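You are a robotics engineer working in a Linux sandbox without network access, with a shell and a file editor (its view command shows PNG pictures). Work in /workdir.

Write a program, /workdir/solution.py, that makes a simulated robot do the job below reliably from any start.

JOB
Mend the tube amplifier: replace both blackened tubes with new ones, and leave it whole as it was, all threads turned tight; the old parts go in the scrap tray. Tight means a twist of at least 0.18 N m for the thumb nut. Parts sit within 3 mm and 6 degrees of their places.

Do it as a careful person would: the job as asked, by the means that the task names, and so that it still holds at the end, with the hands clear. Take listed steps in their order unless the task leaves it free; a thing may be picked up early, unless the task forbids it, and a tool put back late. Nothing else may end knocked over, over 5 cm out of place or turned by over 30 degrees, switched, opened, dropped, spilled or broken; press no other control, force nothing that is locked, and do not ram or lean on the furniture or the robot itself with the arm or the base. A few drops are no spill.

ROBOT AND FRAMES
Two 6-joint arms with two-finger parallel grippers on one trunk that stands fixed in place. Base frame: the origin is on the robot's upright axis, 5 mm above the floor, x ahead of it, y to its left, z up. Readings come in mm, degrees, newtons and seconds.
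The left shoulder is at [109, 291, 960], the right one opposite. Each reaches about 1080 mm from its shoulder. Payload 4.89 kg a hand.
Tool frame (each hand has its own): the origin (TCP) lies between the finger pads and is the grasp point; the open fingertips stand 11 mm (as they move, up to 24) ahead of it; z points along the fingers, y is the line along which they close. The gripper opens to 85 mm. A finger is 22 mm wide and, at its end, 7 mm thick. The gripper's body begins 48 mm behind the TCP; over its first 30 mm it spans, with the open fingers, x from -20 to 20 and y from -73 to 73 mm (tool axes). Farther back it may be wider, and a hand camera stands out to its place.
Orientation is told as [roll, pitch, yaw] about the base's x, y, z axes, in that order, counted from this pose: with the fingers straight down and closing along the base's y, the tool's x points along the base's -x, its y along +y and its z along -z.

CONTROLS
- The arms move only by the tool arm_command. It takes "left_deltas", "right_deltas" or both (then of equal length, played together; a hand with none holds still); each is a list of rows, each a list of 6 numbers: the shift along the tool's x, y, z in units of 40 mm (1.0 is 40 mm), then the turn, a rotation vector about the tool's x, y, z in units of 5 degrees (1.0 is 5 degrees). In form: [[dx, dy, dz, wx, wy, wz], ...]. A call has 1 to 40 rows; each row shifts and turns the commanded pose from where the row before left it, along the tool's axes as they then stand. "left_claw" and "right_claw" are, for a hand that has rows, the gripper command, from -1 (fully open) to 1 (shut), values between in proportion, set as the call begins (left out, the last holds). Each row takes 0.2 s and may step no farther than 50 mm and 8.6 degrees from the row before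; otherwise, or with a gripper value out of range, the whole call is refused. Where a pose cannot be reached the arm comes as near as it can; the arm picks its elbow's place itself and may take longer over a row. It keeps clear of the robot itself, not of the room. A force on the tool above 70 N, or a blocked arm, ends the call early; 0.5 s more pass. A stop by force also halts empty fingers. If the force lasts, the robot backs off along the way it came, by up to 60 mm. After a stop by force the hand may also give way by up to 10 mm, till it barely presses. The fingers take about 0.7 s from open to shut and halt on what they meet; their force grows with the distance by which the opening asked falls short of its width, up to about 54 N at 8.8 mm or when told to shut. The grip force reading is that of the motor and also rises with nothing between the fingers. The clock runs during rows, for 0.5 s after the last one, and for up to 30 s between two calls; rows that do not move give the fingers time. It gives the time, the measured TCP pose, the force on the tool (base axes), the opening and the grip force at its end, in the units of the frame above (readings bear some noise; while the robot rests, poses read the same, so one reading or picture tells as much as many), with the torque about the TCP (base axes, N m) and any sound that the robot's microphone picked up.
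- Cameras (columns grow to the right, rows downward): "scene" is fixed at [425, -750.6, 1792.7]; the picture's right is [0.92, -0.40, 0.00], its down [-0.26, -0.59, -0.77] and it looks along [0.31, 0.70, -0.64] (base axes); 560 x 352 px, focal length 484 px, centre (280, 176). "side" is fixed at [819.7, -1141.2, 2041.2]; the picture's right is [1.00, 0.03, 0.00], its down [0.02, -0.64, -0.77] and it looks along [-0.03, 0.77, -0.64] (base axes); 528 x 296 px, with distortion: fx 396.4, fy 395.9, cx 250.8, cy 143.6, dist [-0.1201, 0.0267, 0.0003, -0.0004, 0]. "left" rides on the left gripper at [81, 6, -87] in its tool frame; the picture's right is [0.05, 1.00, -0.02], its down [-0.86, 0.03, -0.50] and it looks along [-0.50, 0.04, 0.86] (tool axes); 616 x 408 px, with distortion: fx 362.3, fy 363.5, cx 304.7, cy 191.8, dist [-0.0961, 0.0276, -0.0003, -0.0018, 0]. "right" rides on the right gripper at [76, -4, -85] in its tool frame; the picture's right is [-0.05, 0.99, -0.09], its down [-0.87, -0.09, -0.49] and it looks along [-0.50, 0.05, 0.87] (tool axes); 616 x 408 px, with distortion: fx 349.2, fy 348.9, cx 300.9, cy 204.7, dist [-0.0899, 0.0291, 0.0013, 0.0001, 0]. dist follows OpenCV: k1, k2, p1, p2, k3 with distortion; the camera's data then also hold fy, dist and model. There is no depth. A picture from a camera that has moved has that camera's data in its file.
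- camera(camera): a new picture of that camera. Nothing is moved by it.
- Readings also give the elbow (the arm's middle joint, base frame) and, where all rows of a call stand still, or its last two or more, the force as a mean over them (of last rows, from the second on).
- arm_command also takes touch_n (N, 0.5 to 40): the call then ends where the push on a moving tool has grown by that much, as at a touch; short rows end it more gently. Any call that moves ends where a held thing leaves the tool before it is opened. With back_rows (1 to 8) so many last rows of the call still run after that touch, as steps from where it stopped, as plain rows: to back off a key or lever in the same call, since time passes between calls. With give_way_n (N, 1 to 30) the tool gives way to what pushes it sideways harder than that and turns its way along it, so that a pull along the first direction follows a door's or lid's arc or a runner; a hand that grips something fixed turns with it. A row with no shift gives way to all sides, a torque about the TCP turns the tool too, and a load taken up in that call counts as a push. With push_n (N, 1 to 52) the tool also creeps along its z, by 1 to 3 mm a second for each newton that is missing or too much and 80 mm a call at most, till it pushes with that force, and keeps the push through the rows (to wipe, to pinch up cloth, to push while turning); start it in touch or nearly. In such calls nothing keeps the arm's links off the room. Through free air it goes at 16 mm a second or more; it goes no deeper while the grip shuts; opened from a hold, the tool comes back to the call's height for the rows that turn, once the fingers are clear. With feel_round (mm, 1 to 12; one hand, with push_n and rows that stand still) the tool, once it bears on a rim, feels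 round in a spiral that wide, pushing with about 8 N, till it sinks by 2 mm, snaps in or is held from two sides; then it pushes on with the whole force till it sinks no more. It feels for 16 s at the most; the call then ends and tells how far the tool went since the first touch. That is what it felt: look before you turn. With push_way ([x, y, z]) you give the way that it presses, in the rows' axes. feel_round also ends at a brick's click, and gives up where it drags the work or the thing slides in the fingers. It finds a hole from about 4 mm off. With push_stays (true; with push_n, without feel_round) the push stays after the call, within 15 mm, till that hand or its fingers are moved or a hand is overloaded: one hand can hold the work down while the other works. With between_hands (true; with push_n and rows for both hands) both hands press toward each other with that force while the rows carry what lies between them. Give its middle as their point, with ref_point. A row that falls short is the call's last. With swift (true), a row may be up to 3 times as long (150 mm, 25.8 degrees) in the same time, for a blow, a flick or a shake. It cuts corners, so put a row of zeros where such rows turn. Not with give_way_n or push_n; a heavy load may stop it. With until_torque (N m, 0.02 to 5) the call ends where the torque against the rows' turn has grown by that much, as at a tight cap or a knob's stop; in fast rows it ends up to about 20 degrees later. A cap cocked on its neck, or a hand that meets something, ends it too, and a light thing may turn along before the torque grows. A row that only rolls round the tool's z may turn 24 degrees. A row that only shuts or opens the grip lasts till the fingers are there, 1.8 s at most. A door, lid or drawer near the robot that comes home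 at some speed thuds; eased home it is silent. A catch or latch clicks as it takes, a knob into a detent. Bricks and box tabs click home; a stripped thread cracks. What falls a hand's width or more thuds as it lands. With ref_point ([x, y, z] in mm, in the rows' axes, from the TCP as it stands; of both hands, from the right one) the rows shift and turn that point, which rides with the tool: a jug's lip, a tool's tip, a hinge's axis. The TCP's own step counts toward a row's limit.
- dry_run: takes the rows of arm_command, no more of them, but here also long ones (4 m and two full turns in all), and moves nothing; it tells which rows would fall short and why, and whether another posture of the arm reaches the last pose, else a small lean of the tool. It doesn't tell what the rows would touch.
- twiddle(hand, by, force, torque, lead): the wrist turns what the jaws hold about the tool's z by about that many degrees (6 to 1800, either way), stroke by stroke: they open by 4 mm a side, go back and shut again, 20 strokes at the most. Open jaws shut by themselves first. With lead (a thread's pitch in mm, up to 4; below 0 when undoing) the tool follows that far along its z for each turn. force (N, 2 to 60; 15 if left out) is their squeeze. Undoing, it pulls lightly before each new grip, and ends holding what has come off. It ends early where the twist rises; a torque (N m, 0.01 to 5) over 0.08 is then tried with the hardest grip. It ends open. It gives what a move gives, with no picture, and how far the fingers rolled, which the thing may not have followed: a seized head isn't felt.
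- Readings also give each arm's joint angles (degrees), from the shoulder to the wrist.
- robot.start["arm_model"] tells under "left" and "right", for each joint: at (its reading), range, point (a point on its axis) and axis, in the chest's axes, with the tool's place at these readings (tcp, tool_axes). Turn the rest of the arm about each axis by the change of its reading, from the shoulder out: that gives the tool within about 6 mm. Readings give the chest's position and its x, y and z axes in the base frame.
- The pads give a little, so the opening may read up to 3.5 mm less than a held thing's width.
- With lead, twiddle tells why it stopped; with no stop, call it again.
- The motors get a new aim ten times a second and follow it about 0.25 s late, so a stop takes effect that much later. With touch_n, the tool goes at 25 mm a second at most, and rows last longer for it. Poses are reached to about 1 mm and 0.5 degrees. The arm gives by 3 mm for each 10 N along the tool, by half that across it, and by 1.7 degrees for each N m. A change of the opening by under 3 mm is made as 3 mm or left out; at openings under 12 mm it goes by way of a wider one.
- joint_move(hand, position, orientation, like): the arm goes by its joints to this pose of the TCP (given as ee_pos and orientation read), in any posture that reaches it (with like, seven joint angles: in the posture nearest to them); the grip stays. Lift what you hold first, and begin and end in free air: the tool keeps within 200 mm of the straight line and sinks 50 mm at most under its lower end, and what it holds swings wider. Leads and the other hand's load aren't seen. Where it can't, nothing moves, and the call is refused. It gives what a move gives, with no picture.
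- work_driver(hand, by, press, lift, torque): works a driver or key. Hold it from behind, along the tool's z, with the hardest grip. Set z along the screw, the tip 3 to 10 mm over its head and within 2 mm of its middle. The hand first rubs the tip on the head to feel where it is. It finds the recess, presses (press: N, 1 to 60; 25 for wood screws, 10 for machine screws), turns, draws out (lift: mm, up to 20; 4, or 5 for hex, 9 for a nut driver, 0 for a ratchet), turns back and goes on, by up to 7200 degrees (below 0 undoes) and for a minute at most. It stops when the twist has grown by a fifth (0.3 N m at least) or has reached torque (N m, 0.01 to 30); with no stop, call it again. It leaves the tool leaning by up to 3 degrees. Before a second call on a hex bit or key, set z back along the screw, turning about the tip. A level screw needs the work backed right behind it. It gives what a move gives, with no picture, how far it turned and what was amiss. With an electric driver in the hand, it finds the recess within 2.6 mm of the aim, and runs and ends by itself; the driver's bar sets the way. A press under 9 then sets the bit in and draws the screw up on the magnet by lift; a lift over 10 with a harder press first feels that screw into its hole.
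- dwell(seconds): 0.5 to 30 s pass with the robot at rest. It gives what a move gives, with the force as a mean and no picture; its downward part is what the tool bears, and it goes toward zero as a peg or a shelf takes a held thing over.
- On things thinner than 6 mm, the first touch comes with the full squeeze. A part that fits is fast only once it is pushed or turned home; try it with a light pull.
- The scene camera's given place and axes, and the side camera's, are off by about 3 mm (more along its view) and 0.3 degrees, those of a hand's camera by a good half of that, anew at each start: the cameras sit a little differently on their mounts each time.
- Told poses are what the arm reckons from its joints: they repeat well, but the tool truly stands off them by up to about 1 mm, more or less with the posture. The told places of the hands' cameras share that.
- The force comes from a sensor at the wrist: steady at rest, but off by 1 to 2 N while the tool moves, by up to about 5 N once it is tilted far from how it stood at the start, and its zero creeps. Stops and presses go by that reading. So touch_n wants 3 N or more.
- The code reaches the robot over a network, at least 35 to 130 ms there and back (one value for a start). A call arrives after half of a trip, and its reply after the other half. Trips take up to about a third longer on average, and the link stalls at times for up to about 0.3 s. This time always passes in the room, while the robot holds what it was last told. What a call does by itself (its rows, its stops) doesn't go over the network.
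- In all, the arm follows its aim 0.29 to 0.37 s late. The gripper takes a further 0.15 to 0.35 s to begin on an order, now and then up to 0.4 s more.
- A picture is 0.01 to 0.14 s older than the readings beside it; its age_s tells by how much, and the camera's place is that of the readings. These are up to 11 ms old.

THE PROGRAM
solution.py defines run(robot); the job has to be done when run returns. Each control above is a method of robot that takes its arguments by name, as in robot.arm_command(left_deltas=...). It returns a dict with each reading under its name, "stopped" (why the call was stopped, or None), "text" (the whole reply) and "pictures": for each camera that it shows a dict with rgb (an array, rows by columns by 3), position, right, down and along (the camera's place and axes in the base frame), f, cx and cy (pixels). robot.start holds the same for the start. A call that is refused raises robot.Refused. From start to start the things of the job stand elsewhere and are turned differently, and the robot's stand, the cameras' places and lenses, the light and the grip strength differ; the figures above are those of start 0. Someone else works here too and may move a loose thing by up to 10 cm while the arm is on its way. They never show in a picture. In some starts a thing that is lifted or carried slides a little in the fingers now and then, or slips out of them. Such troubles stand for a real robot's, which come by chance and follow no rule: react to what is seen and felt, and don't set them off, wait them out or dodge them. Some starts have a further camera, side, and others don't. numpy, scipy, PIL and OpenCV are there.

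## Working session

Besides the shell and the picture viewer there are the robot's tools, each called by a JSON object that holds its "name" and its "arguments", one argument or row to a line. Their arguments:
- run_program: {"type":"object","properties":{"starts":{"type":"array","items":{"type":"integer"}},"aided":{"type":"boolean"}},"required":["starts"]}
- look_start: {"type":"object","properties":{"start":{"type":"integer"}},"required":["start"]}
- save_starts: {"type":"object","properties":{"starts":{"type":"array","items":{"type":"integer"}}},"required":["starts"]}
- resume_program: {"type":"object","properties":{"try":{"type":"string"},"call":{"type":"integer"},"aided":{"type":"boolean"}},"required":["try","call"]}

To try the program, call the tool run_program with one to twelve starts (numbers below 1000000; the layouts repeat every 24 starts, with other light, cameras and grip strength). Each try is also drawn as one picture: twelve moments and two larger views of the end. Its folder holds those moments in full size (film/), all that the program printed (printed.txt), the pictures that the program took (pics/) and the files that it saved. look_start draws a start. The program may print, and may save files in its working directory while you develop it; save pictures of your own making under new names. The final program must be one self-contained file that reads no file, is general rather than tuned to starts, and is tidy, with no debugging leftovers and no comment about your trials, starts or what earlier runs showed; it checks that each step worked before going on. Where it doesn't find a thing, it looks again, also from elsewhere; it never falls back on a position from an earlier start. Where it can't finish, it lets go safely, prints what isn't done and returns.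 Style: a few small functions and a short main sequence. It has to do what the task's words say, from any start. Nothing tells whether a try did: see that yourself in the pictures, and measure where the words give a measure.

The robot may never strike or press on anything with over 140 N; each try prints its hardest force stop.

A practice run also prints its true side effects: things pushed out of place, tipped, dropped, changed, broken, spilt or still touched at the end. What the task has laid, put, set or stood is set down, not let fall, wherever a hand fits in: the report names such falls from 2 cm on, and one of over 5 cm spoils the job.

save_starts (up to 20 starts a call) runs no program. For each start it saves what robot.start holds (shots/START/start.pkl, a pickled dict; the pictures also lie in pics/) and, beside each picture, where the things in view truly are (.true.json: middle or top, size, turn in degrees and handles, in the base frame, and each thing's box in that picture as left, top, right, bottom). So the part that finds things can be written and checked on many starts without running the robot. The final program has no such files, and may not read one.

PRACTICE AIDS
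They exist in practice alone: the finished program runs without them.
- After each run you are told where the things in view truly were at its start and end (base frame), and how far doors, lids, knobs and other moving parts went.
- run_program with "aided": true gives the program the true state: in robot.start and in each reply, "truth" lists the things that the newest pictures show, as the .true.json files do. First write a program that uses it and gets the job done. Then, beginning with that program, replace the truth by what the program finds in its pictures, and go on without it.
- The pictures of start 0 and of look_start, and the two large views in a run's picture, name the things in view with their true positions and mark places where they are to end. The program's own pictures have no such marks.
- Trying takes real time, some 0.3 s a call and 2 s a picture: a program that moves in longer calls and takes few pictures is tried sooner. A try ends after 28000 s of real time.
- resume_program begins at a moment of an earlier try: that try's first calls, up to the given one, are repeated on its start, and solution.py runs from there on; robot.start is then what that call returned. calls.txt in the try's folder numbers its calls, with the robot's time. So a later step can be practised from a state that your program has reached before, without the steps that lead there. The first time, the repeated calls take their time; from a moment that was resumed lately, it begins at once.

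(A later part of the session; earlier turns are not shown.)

{"name": "run_program", "arguments": {
  "starts": [0,1,2,4,5,9,10,11,12,13,15,16],
  "aided": true
}}

```text
start 0: the program ran to its end; ended at 489 s after 235 calls; force stops 0; side effects: the hand isn't clear of wj burnt; picture: runs/016_start0/film.png
truly, at the start (base frame, mm): tube cage middle [843.0, 258.0, 846.0], turned -73.0 degrees; red-based tube middle [838.0, 67.0, 787.0], turned -53.0 degrees; red-based tube middle [931.0, -25.0, 759.0], turned -101.0 degrees; thumb nut middle [826.0, 316.0, 905.0], turned -73.0 degrees; thumb nut middle [860.0, 200.0, 906.0], turned -165.0 degrees; blackened tube middle [836.0, 283.0, 839.0], turned -73.0 degrees; blackened tube middle [851.0, 233.0, 839.0], turned -73.0 degrees; scrap tray top [743.0, 63.0, 748.0], turned 93.0 degrees
truly, at the end (base frame, mm): tube retainer middle [778.0, 479.0, 748.0], turned 16.0 degrees; tube cage middle [753.0, 776.0, 787.0], turned -28.0 degrees; red-based tube middle [838.0, 67.0, 787.0], turned -53.0 degrees; red-based tube middle [931.0, -25.0, 759.0], turned -101.0 degrees; thumb nut middle [714.0, 660.0, 741.0], turned 130.0 degrees; blackened tube middle [836.0, 283.0, 839.0], turned -73.0 degrees; blackened tube middle [851.0, 233.0, 839.0], turned -73.0 degrees; scrap tray top [743.0, 63.0, 748.0], turned 93.0 degrees; amplifier chassis middle [827.0, 293.0, 826.0], turned -73.0 degrees; repair board middle [799.0, 280.0, 746.0], turned -87.0 degrees; scrap tray middle [743.0, 63.0, 759.0], turned 93.0 degrees; amplifier leaflet middle [1229.0, 400.0, 867.0], turned -70.0 degrees
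[165 363s] Trying anew, as the fingers meet something on their way to the blackened tube
[175 381s] Trying anew, as the fingers meet something on their way to the blackened tube
[185 399s] Trying anew, as the fingers meet something on their way to the blackened tube
[195 417s] Trying anew, as the fingers meet something on their way to the blackened tube
[205 435s] Trying anew, as the fingers meet something on their way to the blackened tube
[215 453s] Trying anew, as the fingers meet something on their way to the blackened tube
[225 471s] Trying anew, as the fingers meet something on their way to the blackened tube
[235 489s] Trying anew, as the fingers meet something on their way to the blackened tube
[235 489s] FAILED Traceback (most recent call last):
  File "solution.py", line 1307, in run
    work(bench, action, part)
    ~~~~^^^^^^^^^^^^^^^^^^^^^
  File "solution.py", line 1223, in work
    raise Trouble("the %s cannot be brought to its place" % part.name)
<run_path>.Trouble: the blackened tube cannot be brought to its place

start 1: the program ran to its end; ended at 462 s after 219 calls; force stops 0; side effects: wj chassis is still touched; picture: runs/016_start1/film.png
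truly, at the start (base frame, mm): tube cage middle [771.0, 392.0, 846.0], turned -102.0 degrees; red-based tube middle [891.0, 345.0, 761.0], turned -103.0 degrees; red-based tube middle [884.0, 3.0, 753.0], turned -75.0 degrees; thumb nut middle [784.0, 449.0, 905.0], turned -57.0 degrees; thumb nut middle [758.0, 335.0, 905.0], turned -27.0 degrees; blackened tube middle [776.0, 417.0, 839.0], turned -102.0 degrees; blackened tube middle [765.0, 367.0, 839.0], turned -102.0 degrees; scrap tray top [713.0, 212.0, 750.0], turned -103.0 degrees; amplifier chassis middle [774.0, 430.0, 827.0], turned -102.0 degrees
truly, at the end (base frame, mm): tube retainer middle [961.0, 618.0, 742.0], turned -103.0 degrees; tube cage middle [838.0, 874.0, 789.0], turned 168.0 degrees; red-based tube middle [894.0, 344.0, 761.0], turned -24.0 degrees; red-based tube middle [884.0, 3.0, 753.0], turned -75.0 degrees; thumb nut middle [774.0, 810.0, 744.0], turned -123.0 degrees; blackened tube middle [777.0, 417.0, 839.0], turned -102.0 degrees; blackened tube middle [766.0, 367.0, 839.0], turned -102.0 degrees; scrap tray top [713.0, 212.0, 750.0], turned -103.0 degrees; amplifier chassis middle [774.0, 430.0, 827.0], turned -102.0 degrees; repair board middle [765.0, 421.0, 749.0], turned -88.0 degrees; scrap tray middle [713.0, 212.0, 761.0], turned -103.0 degrees; amplifier leaflet middle [1184.0, 471.0, 870.0], turned -76.0 degrees
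[149 327s] Trying anew, as the fingers meet something on their way to the blackened tube
[159 347s] Trying anew, as the fingers meet something on their way to the blackened tube
[169 366s] Trying anew, as the fingers meet something on their way to the blackened tube
[179 385s] Trying anew, as the fingers meet something on their way to the blackened tube
[189 404s] Trying anew, as the fingers meet something on their way to the blackened tube
[199 424s] Trying anew, as the fingers meet something on their way to the blackened tube
[209 443s] Trying anew, as the fingers meet something on their way to the blackened tube
[219 462s] Trying anew, as the fingers meet something on their way to the blackened tube
[219 462s] FAILED Traceback (most recent call last):
  File "solution.py", line 1307, in run
    work(bench, action, part)
    ~~~~^^^^^^^^^^^^^^^^^^^^^
  File "solution.py", line 1223, in work
    raise Trouble("the %s cannot be brought to its place" % part.name)
<run_path>.Trouble: the blackened tube cannot be brought to its place

start 2: the program ran to its end; ended at 429 s after 211 calls; force stops 0; side effects: wj chassis is still touched; picture: runs/016_start2/film.png
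truly, at the start (base frame, mm): tube cage middle [855.0, 86.0, 844.0], turned -113.0 degrees; red-based tube middle [1068.0, -90.0, 752.0], turned -1.0 degrees; red-based tube middle [924.0, -142.0, 760.0], turned 90.0 degrees; thumb nut middle [878.0, 139.0, 901.0], turned -162.0 degrees; thumb nut middle [832.0, 33.0, 901.0], turned -112.0 degrees; blackened tube middle [865.0, 109.0, 837.0], turned -113.0 degrees; blackened tube middle [845.0, 63.0, 837.0], turned -113.0 degrees; scrap tray top [767.0, -170.0, 749.0], turned -126.0 degrees; amplifier chassis middle [865.0, 122.0, 825.0], turned -113.0 degrees
truly, at the end (base frame, mm): tube retainer middle [915.0, 322.0, 750.0], turned 157.0 degrees; tube cage middle [957.0, 566.0, 787.0], turned 157.0 degrees; red-based tube middle [1068.0, -90.0, 752.0], turned -1.0 degrees; red-based tube middle [922.0, -142.0, 760.0], turned 160.0 degrees; thumb nut middle [911.0, 482.0, 743.0], turned -176.0 degrees; thumb nut middle [970.0, 476.0, 743.0], turned -118.0 degrees; blackened tube middle [865.0, 109.0, 837.0], turned -113.0 degrees; blackened tube middle [845.0, 63.0, 837.0], turned -113.0 degrees; scrap tray top [767.0, -170.0, 749.0], turned -126.0 degrees; amplifier chassis middle [865.0, 122.0, 825.0], turned -113.0 degrees; repair board middle [857.0, 108.0, 748.0], turned -100.0 degrees; scrap tray middle [767.0, -170.0, 760.0], turned -126.0 degrees
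[141 303s] Trying anew, as the fingers meet something on their way to the blackened tube
[151 321s] Trying anew, as the fingers meet something on their way to the blackened tube
[161 339s] Trying anew, as the fingers meet something on their way to the blackened tube
[171 357s] Trying anew, as the fingers meet something on their way to the blackened tube
[181 375s] Trying anew, as the fingers meet something on their way to the blackened tube
[191 393s] Trying anew, as the fingers meet something on their way to the blackened tube
[201 411s] Trying anew, as the fingers meet something on their way to the blackened tube
[211 429s] Trying anew, as the fingers meet something on their way to the blackened tube
[211 429s] FAILED Traceback (most recent call last):
  File "solution.py", line 1307, in run
    work(bench, action, part)
    ~~~~^^^^^^^^^^^^^^^^^^^^^
  File "solution.py", line 1223, in work
    raise Trouble("the %s cannot be brought to its place" % part.name)
<run_path>.Trouble: the blackened tube cannot be brought to its place

start 4: the program ran to its end; ended at 490 s after 233 calls; force stops 0; side effects: wj chassis is still touched; picture: runs/016_start4/film.png
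truly, at the start (base frame, mm): tube cage middle [870.0, 170.0, 852.0], turned -75.0 degrees; red-based tube middle [942.0, -53.0, 761.0], turned 175.0 degrees; red-based tube middle [927.0, -146.0, 761.0], turned -125.0 degrees; thumb nut middle [855.0, 230.0, 912.0], turned 122.0 degrees; thumb nut middle [886.0, 110.0, 912.0], turned -75.0 degrees; blackened tube middle [863.0, 196.0, 844.0], turned -75.0 degrees; blackened tube middle [877.0, 144.0, 844.0], turned -75.0 degrees; scrap tray top [773.0, -60.0, 749.0], turned -66.0 degrees
truly, at the end (base frame, mm): tube cage middle [844.0, 678.0, 791.0], turned -30.0 degrees; red-based tube middle [940.0, -52.0, 761.0], turned 170.0 degrees; red-based tube middle [926.0, -146.0, 761.0], turned -164.0 degrees; thumb nut middle [788.0, 448.0, 752.0], turned 36.0 degrees; thumb nut middle [770.0, 594.0, 743.0], turned -144.0 degrees; blackened tube middle [864.0, 196.0, 844.0], turned -75.0 degrees; blackened tube middle [878.0, 144.0, 844.0], turned -75.0 degrees; scrap tray top [773.0, -60.0, 749.0], turned -66.0 degrees; amplifier chassis middle [855.0, 207.0, 831.0], turned -75.0 degrees; repair board middle [838.0, 181.0, 748.0], turned -94.0 degrees; scrap tray middle [773.0, -60.0, 760.0], turned -66.0 degrees; amplifier leaflet middle [1293.0, 275.0, 869.0], turned -94.0 degrees
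[163 358s] Trying anew, as the fingers meet something on their way to the blackened tube
[173 376s] Trying anew, as the fingers meet something on their way to the blackened tube
[183 396s] Trying anew, as the fingers meet something on their way to the blackened tube
[193 415s] Trying anew, as the fingers meet something on their way to the blackened tube
[203 434s] Trying anew, as the fingers meet something on their way to the blackened tube
[213 452s] Trying anew, as the fingers meet something on their way to the blackened tube
[223 471s] Trying anew, as the fingers meet something on their way to the blackened tube
[233 490s] Trying anew, as the fingers meet something on their way to the blackened tube
[233 490s] FAILED Traceback (most recent call last):
  File "solution.py", line 1307, in run
    work(bench, action, part)
    ~~~~^^^^^^^^^^^^^^^^^^^^^
  File "solution.py", line 1223, in work
    raise Trouble("the %s cannot be brought to its place" % part.name)
<run_path>.Trouble: the blackened tube cannot be brought to its place

start 5: the program ran to its end; ended at 457 s after 218 calls; force stops 0; side effects: the hand isn't clear of wj burnt; picture: runs/016_start5/film.png
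truly, at the start (base frame, mm): tube cage middle [759.0, 245.0, 854.0], turned -89.0 degrees; red-based tube middle [813.0, 127.0, 766.0], turned -157.0 degrees; red-based tube middle [797.0, -65.0, 757.0], turned -177.0 degrees; thumb nut middle [757.0, 306.0, 916.0], turned -143.0 degrees; thumb nut middle [760.0, 184.0, 915.0], turned -22.0 degrees; blackened tube middle [758.0, 272.0, 847.0], turned -89.0 degrees; blackened tube middle [759.0, 219.0, 847.0], turned -89.0 degrees; scrap tray top [692.0, 67.0, 754.0], turned -94.0 degrees
truly, at the end (base frame, mm): tube cage middle [910.0, 695.0, 794.0], turned 2.0 degrees; red-based tube middle [811.0, 131.0, 766.0], turned 120.0 degrees; red-based tube middle [797.0, -65.0, 757.0], turned -177.0 degrees; thumb nut middle [680.0, 547.0, 757.0], turned -146.0 degrees; thumb nut middle [657.0, 669.0, 748.0], turned -59.0 degrees; blackened tube middle [758.0, 271.0, 847.0], turned -89.0 degrees; blackened tube middle [760.0, 218.0, 847.0], turned -89.0 degrees; scrap tray top [692.0, 67.0, 754.0], turned -94.0 degrees; amplifier chassis middle [752.0, 284.0, 834.0], turned -89.0 degrees; repair board middle [752.0, 283.0, 753.0], turned -90.0 degrees; scrap tray middle [692.0, 67.0, 765.0], turned -94.0 degrees
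[148 325s] Trying anew, as the fingers meet something on their way to the blackened tube
[158 344s] Trying anew, as the fingers meet something on their way to the blackened tube
[168 363s] Trying anew, as the fingers meet something on their way to the blackened tube
[178 382s] Trying anew, as the fingers meet something on their way to the blackened tube
[188 401s] Trying anew, as the fingers meet something on their way to the blackened tube
[198 420s] Trying anew, as the fingers meet something on their way to the blackened tube
[208 439s] Trying anew, as the fingers meet something on their way to the blackened tube
[218 457s] Trying anew, as the fingers meet something on their way to the blackened tube
[218 457s] FAILED Traceback (most recent call last):
  File "solution.py", line 1307, in run
    work(bench, action, part)
    ~~~~^^^^^^^^^^^^^^^^^^^^^
  File "solution.py", line 1223, in work
    raise Trouble("the %s cannot be brought to its place" % part.name)
<run_path>.Trouble: the blackened tube cannot be brought to its place

start 9: the program ran to its end; ended at 490 s after 225 calls; force stops 0; side effects: wj chassis is still touched; picture: runs/016_start9/film.png
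truly, at the start (base frame, mm): tube cage middle [818.0, 255.0, 845.0], turned -88.0 degrees; red-based tube middle [929.0, 50.0, 756.0], turned 23.0 degrees; red-based tube middle [854.0, -33.0, 755.0], turned -160.0 degrees; thumb nut middle [816.0, 316.0, 905.0], turned -110.0 degrees; thumb nut middle [820.0, 195.0, 904.0], turned -88.0 degrees; blackened tube middle [817.0, 282.0, 837.0], turned -88.0 degrees; blackened tube middle [819.0, 229.0, 837.0], turned -88.0 degrees; scrap tray top [761.0, 29.0, 745.0], turned 161.0 degrees
truly, at the end (base frame, mm): tube retainer middle [828.0, 527.0, 746.0], turned -133.0 degrees; tube cage middle [900.0, 762.0, 785.0], turned -43.0 degrees; red-based tube middle [929.0, 50.0, 756.0], turned 23.0 degrees; red-based tube middle [854.0, -33.0, 755.0], turned -160.0 degrees; thumb nut middle [730.0, 674.0, 739.0], turned -155.0 degrees; thumb nut middle [736.0, 533.0, 748.0], turned 114.0 degrees; blackened tube middle [817.0, 281.0, 837.0], turned -88.0 degrees; blackened tube middle [819.0, 229.0, 837.0], turned -88.0 degrees; scrap tray top [761.0, 29.0, 745.0], turned 161.0 degrees; amplifier chassis middle [811.0, 294.0, 825.0], turned -88.0 degrees; repair board middle [795.0, 280.0, 744.0], turned -86.0 degrees; scrap tray middle [761.0, 29.0, 756.0], turned 161.0 degrees
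[155 356s] Trying anew, as the fingers meet something on their way to the blackened tube
[165 376s] Trying anew, as the fingers meet something on their way to the blackened tube
[175 395s] Trying anew, as the fingers meet something on their way to the blackened tube
[185 414s] Trying anew, as the fingers meet something on their way to the blackened tube
[195 433s] Trying anew, as the fingers meet something on their way to the blackened tube
[205 452s] Trying anew, as the fingers meet something on their way to the blackened tube
[215 471s] Trying anew, as the fingers meet something on their way to the blackened tube
[225 490s] Trying anew, as the fingers meet something on their way to the blackened tube
[225 490s] FAILED Traceback (most recent call last):
  File "solution.py", line 1307, in run
    work(bench, action, part)
    ~~~~^^^^^^^^^^^^^^^^^^^^^
  File "solution.py", line 1223, in work
    raise Trouble("the %s cannot be brought to its place" % part.name)
<run_path>.Trouble: the blackened tube cannot be brought to its place

start 10: the program ran to its end; ended at 305 s after 128 calls; force stops 0; side effects: none; picture: runs/016_start10/film.png
truly, at the start (base frame, mm): tube cage middle [908.0, 263.0, 858.0], turned -103.0 degrees; red-based tube middle [946.0, 69.0, 770.0], turned 66.0 degrees; red-based tube middle [773.0, -143.0, 761.0], turned -122.0 degrees; thumb nut middle [922.0, 321.0, 918.0], turned -43.0 degrees; thumb nut middle [894.0, 204.0, 917.0], turned 2.0 degrees; blackened tube middle [914.0, 288.0, 850.0], turned -103.0 degrees; blackened tube middle [902.0, 237.0, 850.0], turned -103.0 degrees; scrap tray top [762.0, 88.0, 759.0], turned 167.0 degrees
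truly, at the end (base frame, mm): tube cage middle [908.0, 263.0, 858.0], turned -103.0 degrees; red-based tube middle [951.0, 68.0, 770.0], turned -16.0 degrees; red-based tube middle [773.0, -143.0, 761.0], turned -122.0 degrees; thumb nut middle [937.0, 690.0, 752.0], turned -104.0 degrees; thumb nut middle [925.0, 548.0, 761.0], turned -83.0 degrees; scrap tray top [762.0, 88.0, 759.0], turned 167.0 degrees; amplifier chassis middle [912.0, 302.0, 838.0], turned -103.0 degrees; teal band t-shirt middle [712.0, -318.0, 777.0], its own corners (two of the hem, then the upper outer ends) [[634.0, -303.0, 747.0], [706.0, -312.0, 747.0], [735.0, -425.0, 747.0], [677.0, -230.0, 747.0]], the middle of its top edge [787.0, -360.0, 751.0], 20% lying open
[114 280s] Trying anew, as neither hand can get at the cage
[116 283s] Trying anew, as neither hand can get at the cage
[118 287s] Trying anew, as neither hand can get at the cage
[120 290s] Trying anew, as neither hand can get at the cage
[122 294s] Trying anew, as neither hand can get at the cage
[124 297s] Trying anew, as neither hand can get at the cage
[126 301s] Trying anew, as neither hand can get at the cage
[128 305s] Trying anew, as neither hand can get at the cage
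[128 305s] FAILED Traceback (most recent call last):
  File "solution.py", line 1307, in run
    work(bench, action, part)
    ~~~~^^^^^^^^^^^^^^^^^^^^^
  File "solution.py", line 1223, in work
    raise Trouble("the %s cannot be brought to its place" % part.name)
<run_path>.Trouble: the cage cannot be brought to its place

start 11: the program ran to its end; ended at 445 s after 217 calls; force stops 0; side effects: wj chassis is still touched; picture: runs/016_start11/film.png
truly, at the start (base frame, mm): tube cage middle [873.0, 80.0, 846.0], turned -94.0 degrees; red-based tube middle [838.0, -93.0, 789.0], turned -13.0 degrees; red-based tube middle [842.0, -223.0, 754.0], turned 174.0 degrees; thumb nut middle [877.0, 138.0, 903.0], turned 77.0 degrees; thumb nut middle [870.0, 23.0, 903.0], turned 143.0 degrees; blackened tube middle [875.0, 105.0, 839.0], turned -94.0 degrees; blackened tube middle [872.0, 55.0, 839.0], turned -94.0 degrees; scrap tray top [751.0, -98.0, 752.0], turned 80.0 degrees
truly, at the end (base frame, mm): tube retainer middle [890.0, 338.0, 752.0], turned -139.0 degrees; tube cage middle [912.0, 635.0, 789.0], turned -4.0 degrees; red-based tube middle [839.0, -93.0, 789.0], turned -13.0 degrees; red-based tube middle [842.0, -223.0, 754.0], turned 174.0 degrees; thumb nut middle [826.0, 371.0, 754.0], turned 77.0 degrees; thumb nut middle [853.0, 505.0, 746.0], turned 158.0 degrees; blackened tube middle [876.0, 104.0, 839.0], turned -93.0 degrees; blackened tube middle [873.0, 54.0, 839.0], turned -93.0 degrees; scrap tray top [751.0, -98.0, 752.0], turned 80.0 degrees; amplifier chassis middle [871.0, 117.0, 827.0], turned -93.0 degrees; repair board middle [837.0, 134.0, 750.0], turned -96.0 degrees; scrap tray middle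 [751.0, -98.0, 763.0], turned 80.0 degrees; amplifier leaflet middle [1268.0, -11.0, 872.0], turned -99.0 degrees
[147 319s] Trying anew, as the fingers meet something on their way to the blackened tube
[157 337s] Trying anew, as the fingers meet something on their way to the blackened tube
[167 355s] Trying anew, as the fingers meet something on their way to the blackened tube
[177 373s] Trying anew, as the fingers meet something on their way to the blackened tube
[187 391s] Trying anew, as the fingers meet something on their way to the blackened tube
[197 409s] Trying anew, as the fingers meet something on their way to the blackened tube
[207 427s] Trying anew, as the fingers meet something on their way to the blackened tube
[217 445s] Trying anew, as the fingers meet something on their way to the blackened tube
[217 445s] FAILED Traceback (most recent call last):
  File "solution.py", line 1307, in run
    work(bench, action, part)
    ~~~~^^^^^^^^^^^^^^^^^^^^^
  File "solution.py", line 1223, in work
    raise Trouble("the %s cannot be brought to its place" % part.name)
<run_path>.Trouble: the blackened tube cannot be brought to its place

start 12: the program ran to its end; ended at 479 s after 231 calls; force stops 0; side effects: wj chassis is still touched; picture: runs/016_start12/film.png
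truly, at the start (base frame, mm): tube cage middle [764.0, 325.0, 854.0], turned -89.0 degrees; red-based tube middle [890.0, 145.0, 764.0], turned -113.0 degrees; red-based tube middle [865.0, 46.0, 765.0], turned 95.0 degrees; thumb nut middle [763.0, 386.0, 914.0], turned 17.0 degrees; thumb nut middle [765.0, 264.0, 914.0], turned -89.0 degrees; blackened tube middle [764.0, 351.0, 846.0], turned -89.0 degrees; blackened tube middle [764.0, 298.0, 846.0], turned -89.0 degrees; scrap tray top [696.0, 122.0, 754.0], turned 68.0 degrees; amplifier chassis middle [757.0, 364.0, 834.0], turned -89.0 degrees
truly, at the end (base frame, mm): tube cage middle [858.0, 816.0, 794.0], turned -44.0 degrees; red-based tube middle [890.0, 145.0, 764.0], turned -113.0 degrees; red-based tube middle [865.0, 46.0, 765.0], turned 104.0 degrees; thumb nut middle [686.0, 731.0, 747.0], turned -30.0 degrees; thumb nut middle [713.0, 609.0, 756.0], turned -44.0 degrees; blackened tube middle [764.0, 351.0, 846.0], turned -89.0 degrees; blackened tube middle [765.0, 298.0, 846.0], turned -89.0 degrees; scrap tray top [696.0, 122.0, 754.0], turned 68.0 degrees; amplifier chassis middle [758.0, 364.0, 834.0], turned -89.0 degrees; repair board middle [744.0, 345.0, 752.0], turned -87.0 degrees; scrap tray middle [696.0, 122.0, 765.0], turned 68.0 degrees; amplifier leaflet middle [1174.0, 297.0, 874.0], turned -87.0 degrees
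[102 236s] Trying anew, as stopped in row 24 (left hand): the held thing left the tool; the commanded pose is now the measured one
[161 344s] Trying anew, as the fingers meet something on their way to the blackened tube
[171 363s] Trying anew, as the fingers meet something on their way to the blackened tube
[181 382s] Trying anew, as the fingers meet something on their way to the blackened tube
[191 401s] Trying anew, as the fingers meet something on their way to the blackened tube
[201 420s] Trying anew, as the fingers meet something on their way to the blackened tube
[211 439s] Trying anew, as the fingers meet something on their way to the blackened tube
[221 459s] Trying anew, as the fingers meet something on their way to the blackened tube
[231 478s] Trying anew, as the fingers meet something on their way to the blackened tube
[231 478s] FAILED Traceback (most recent call last):
  File "solution.py", line 1307, in run
    work(bench, action, part)
    ~~~~^^^^^^^^^^^^^^^^^^^^^
  File "solution.py", line 1223, in work
    raise Trouble("the %s cannot be brought to its place" % part.name)
<run_path>.Trouble: the blackened tube cannot be brought to its place

start 13: the program ran to its end; ended at 501 s after 231 calls; force stops 0; side effects: wj chassis is still touched; picture: runs/016_start13/film.png
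truly, at the start (base frame, mm): tube cage middle [509.0, 738.0, 840.0], turned -45.0 degrees; red-based tube middle [580.0, 632.0, 755.0], turned 159.0 degrees; red-based tube middle [741.0, 718.0, 747.0], turned -99.0 degrees; thumb nut middle [469.0, 779.0, 896.0], turned 120.0 degrees; thumb nut middle [550.0, 697.0, 896.0], turned -45.0 degrees; blackened tube middle [492.0, 756.0, 832.0], turned -45.0 degrees; blackened tube middle [527.0, 720.0, 832.0], turned -45.0 degrees; scrap tray top [614.0, 511.0, 745.0], turned -125.0 degrees; amplifier chassis middle [479.0, 761.0, 821.0], turned -45.0 degrees; scrap tray middle [614.0, 511.0, 757.0], turned -125.0 degrees
truly, at the end (base frame, mm): tube retainer middle [328.0, 922.0, 746.0], turned -91.0 degrees; tube cage middle [323.0, 1174.0, 783.0], turned -135.0 degrees; red-based tube middle [581.0, 632.0, 755.0], turned 159.0 degrees; red-based tube middle [741.0, 718.0, 747.0], turned -99.0 degrees; thumb nut middle [260.0, 896.0, 747.0], turned 26.0 degrees; thumb nut middle [181.0, 1006.0, 739.0], turned -166.0 degrees; blackened tube middle [493.0, 756.0, 832.0], turned -45.0 degrees; blackened tube middle [528.0, 720.0, 832.0], turned -45.0 degrees; scrap tray top [614.0, 511.0, 745.0], turned -125.0 degrees; amplifier chassis middle [480.0, 761.0, 821.0], turned -45.0 degrees; repair board middle [453.0, 753.0, 743.0], turned -50.0 degrees; scrap tray middle [614.0, 511.0, 757.0], turned -125.0 degrees; amplifier leaflet middle [771.0, 1041.0, 865.0], turned -49.0 degrees
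[161 368s] Trying anew, as the fingers meet something on their way to the blackened tube
[171 387s] Trying anew, as the fingers meet something on their way to the blackened tube
[181 406s] Trying anew, as the fingers meet something on their way to the blackened tube
[191 424s] Trying anew, as the fingers meet something on their way to the blackened tube
[201 444s] Trying anew, as the fingers meet something on their way to the blackened tube
[211 463s] Trying anew, as the fingers meet something on their way to the blackened tube
[221 482s] Trying anew, as the fingers meet something on their way to the blackened tube
[231 500s] Trying anew, as the fingers meet something on their way to the blackened tube
[231 500s] FAILED Traceback (most recent call last):
  File "solution.py", line 1307, in run
    work(bench, action, part)
    ~~~~^^^^^^^^^^^^^^^^^^^^^
  File "solution.py", line 1223, in work
    raise Trouble("the %s cannot be brought to its place" % part.name)
<run_path>.Trouble: the blackened tube cannot be brought to its place

start 15: the program ran to its end; ended at 286 s after 126 calls; force stops 0; side effects: none; picture: runs/016_start15/film.png
truly, at the start (base frame, mm): tube cage middle [888.0, 360.0, 859.0], turned -115.0 degrees; red-based tube middle [979.0, 253.0, 769.0], turned -117.0 degrees; red-based tube middle [922.0, 61.0, 769.0], turned 3.0 degrees; thumb nut middle [914.0, 416.0, 920.0], turned -174.0 degrees; thumb nut middle [861.0, 304.0, 919.0], turned -115.0 degrees; blackened tube middle [899.0, 384.0, 851.0], turned -115.0 degrees; blackened tube middle [876.0, 336.0, 851.0], turned -115.0 degrees; scrap tray top [765.0, 36.0, 755.0], turned 43.0 degrees
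truly, at the end (base frame, mm): tube cage middle [888.0, 360.0, 859.0], turned -115.0 degrees; red-based tube middle [975.0, 255.0, 769.0], turned 159.0 degrees; red-based tube middle [923.0, 59.0, 769.0], turned -53.0 degrees; thumb nut middle [935.0, 633.0, 760.0], turned 112.0 degrees; thumb nut middle [894.0, 788.0, 751.0], turned 178.0 degrees; scrap tray top [765.0, 36.0, 755.0], turned 43.0 degrees
[112 261s] Trying anew, as neither hand can get at the cage
[114 264s] Trying anew, as neither hand can get at the cage
[116 268s] Trying anew, as neither hand can get at the cage
[118 272s] Trying anew, as neither hand can get at the cage
[120 275s] Trying anew, as neither hand can get at the cage
[122 279s] Trying anew, as neither hand can get at the cage
[124 282s] Trying anew, as neither hand can get at the cage
[126 286s] Trying anew, as neither hand can get at the cage
[126 286s] FAILED Traceback (most recent call last):
  File "solution.py", line 1307, in run
    work(bench, action, part)
    ~~~~^^^^^^^^^^^^^^^^^^^^^
  File "solution.py", line 1223, in work
    raise Trouble("the %s cannot be brought to its place" % part.name)
<run_path>.Trouble: the cage cannot be brought to its place

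start 16: the program ran to its end; ended at 463 s after 223 calls; force stops 0; side effects: wj chassis is still touched; picture: runs/016_start16/film.png
truly, at the start (base frame, mm): tube cage middle [848.0, 155.0, 864.0], turned -93.0 degrees; red-based tube middle [875.0, 1.0, 774.0], turned 142.0 degrees; red-based tube middle [878.0, -94.0, 774.0], turned -112.0 degrees; thumb nut middle [851.0, 216.0, 924.0], turned -93.0 degrees; thumb nut middle [844.0, 93.0, 924.0], turned -93.0 degrees; blackened tube middle [846.0, 128.0, 856.0], turned -93.0 degrees; scrap tray top [722.0, -39.0, 762.0], turned 51.0 degrees
truly, at the end (base frame, mm): tube cage middle [898.0, 665.0, 803.0], turned -48.0 degrees; red-based tube middle [876.0, 3.0, 774.0], turned 63.0 degrees; red-based tube middle [880.0, -95.0, 774.0], turned -32.0 degrees; thumb nut middle [801.0, 589.0, 756.0], turned -161.0 degrees; thumb nut middle [794.0, 465.0, 765.0], turned -117.0 degrees; blackened tube middle [849.0, 181.0, 856.0], turned -93.0 degrees; blackened tube middle [846.0, 128.0, 856.0], turned -93.0 degrees; scrap tray top [722.0, -40.0, 762.0], turned 51.0 degrees; amplifier chassis middle [844.0, 194.0, 844.0], turned -93.0 degrees; repair board middle [815.0, 186.0, 761.0], turned -101.0 degrees; scrap tray middle [722.0, -40.0, 773.0], turned 51.0 degrees; amplifier leaflet middle [1225.0, 10.0, 882.0], turned -104.0 degrees; teal band t-shirt middle [680.0, -430.0, 781.0], its own corners (two of the hem, then the upper outer ends) [[601.0, -419.0, 751.0], [674.0, -425.0, 751.0], [709.0, -537.0, 751.0], [641.0, -344.0, 751.0]], the middle of its top edge [757.0, -469.0, 755.0], 20% lying open
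[153 332s] Trying anew, as the fingers meet something on their way to the blackened tube
[163 351s] Trying anew, as the fingers meet something on their way to the blackened tube
[173 370s] Trying anew, as the fingers meet something on their way to the blackened tube
[183 389s] Trying anew, as the fingers meet something on their way to the blackened tube
[193 407s] Trying anew, as the fingers meet something on their way to the blackened tube
[203 426s] Trying anew, as the fingers meet something on their way to the blackened tube
[213 444s] Trying anew, as the fingers meet something on their way to the blackened tube
[223 463s] Trying anew, as the fingers meet something on their way to the blackened tube
[223 463s] FAILED Traceback (most recent call last):
  File "solution.py", line 1307, in run
    work(bench, action, part)
    ~~~~^^^^^^^^^^^^^^^^^^^^^
  File "solution.py", line 1223, in work
    raise Trouble("the %s cannot be brought to its place" % part.name)
<run_path>.Trouble: the blackened tube cannot be brought to its place
```

```bash
cd /workdir && ls && wc -l src/*
```

```text
benches.pkl
build.py
cal.pkl
dbg.py
dev.py
dump.py
e1.py
ed.py
geo.py
gold.pkl
le.pkl
lg.py
lib.py
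mont.py
pics
runs
shots
sight.pkl
solution.py
src
src_old1
start0
strip.py
survey_exp.py
t1.py
t10.out
t10.py
t11.py
t12.py
t13.py
t14.py
t2.py
t3.py
t4.py
t5.py
t6.py
t7.py
t8.py
t9.py
tubes.pkl
v
vl.py
   94 src/a_geo.py
   95 src/b_arm.py
  202 src/c_pic.py
  156 src/d_hand.py
  291 src/e_parts.py
  208 src/f_bench.py
  128 src/g_moves.py
   58 src/z_main.py
 1232 total
```

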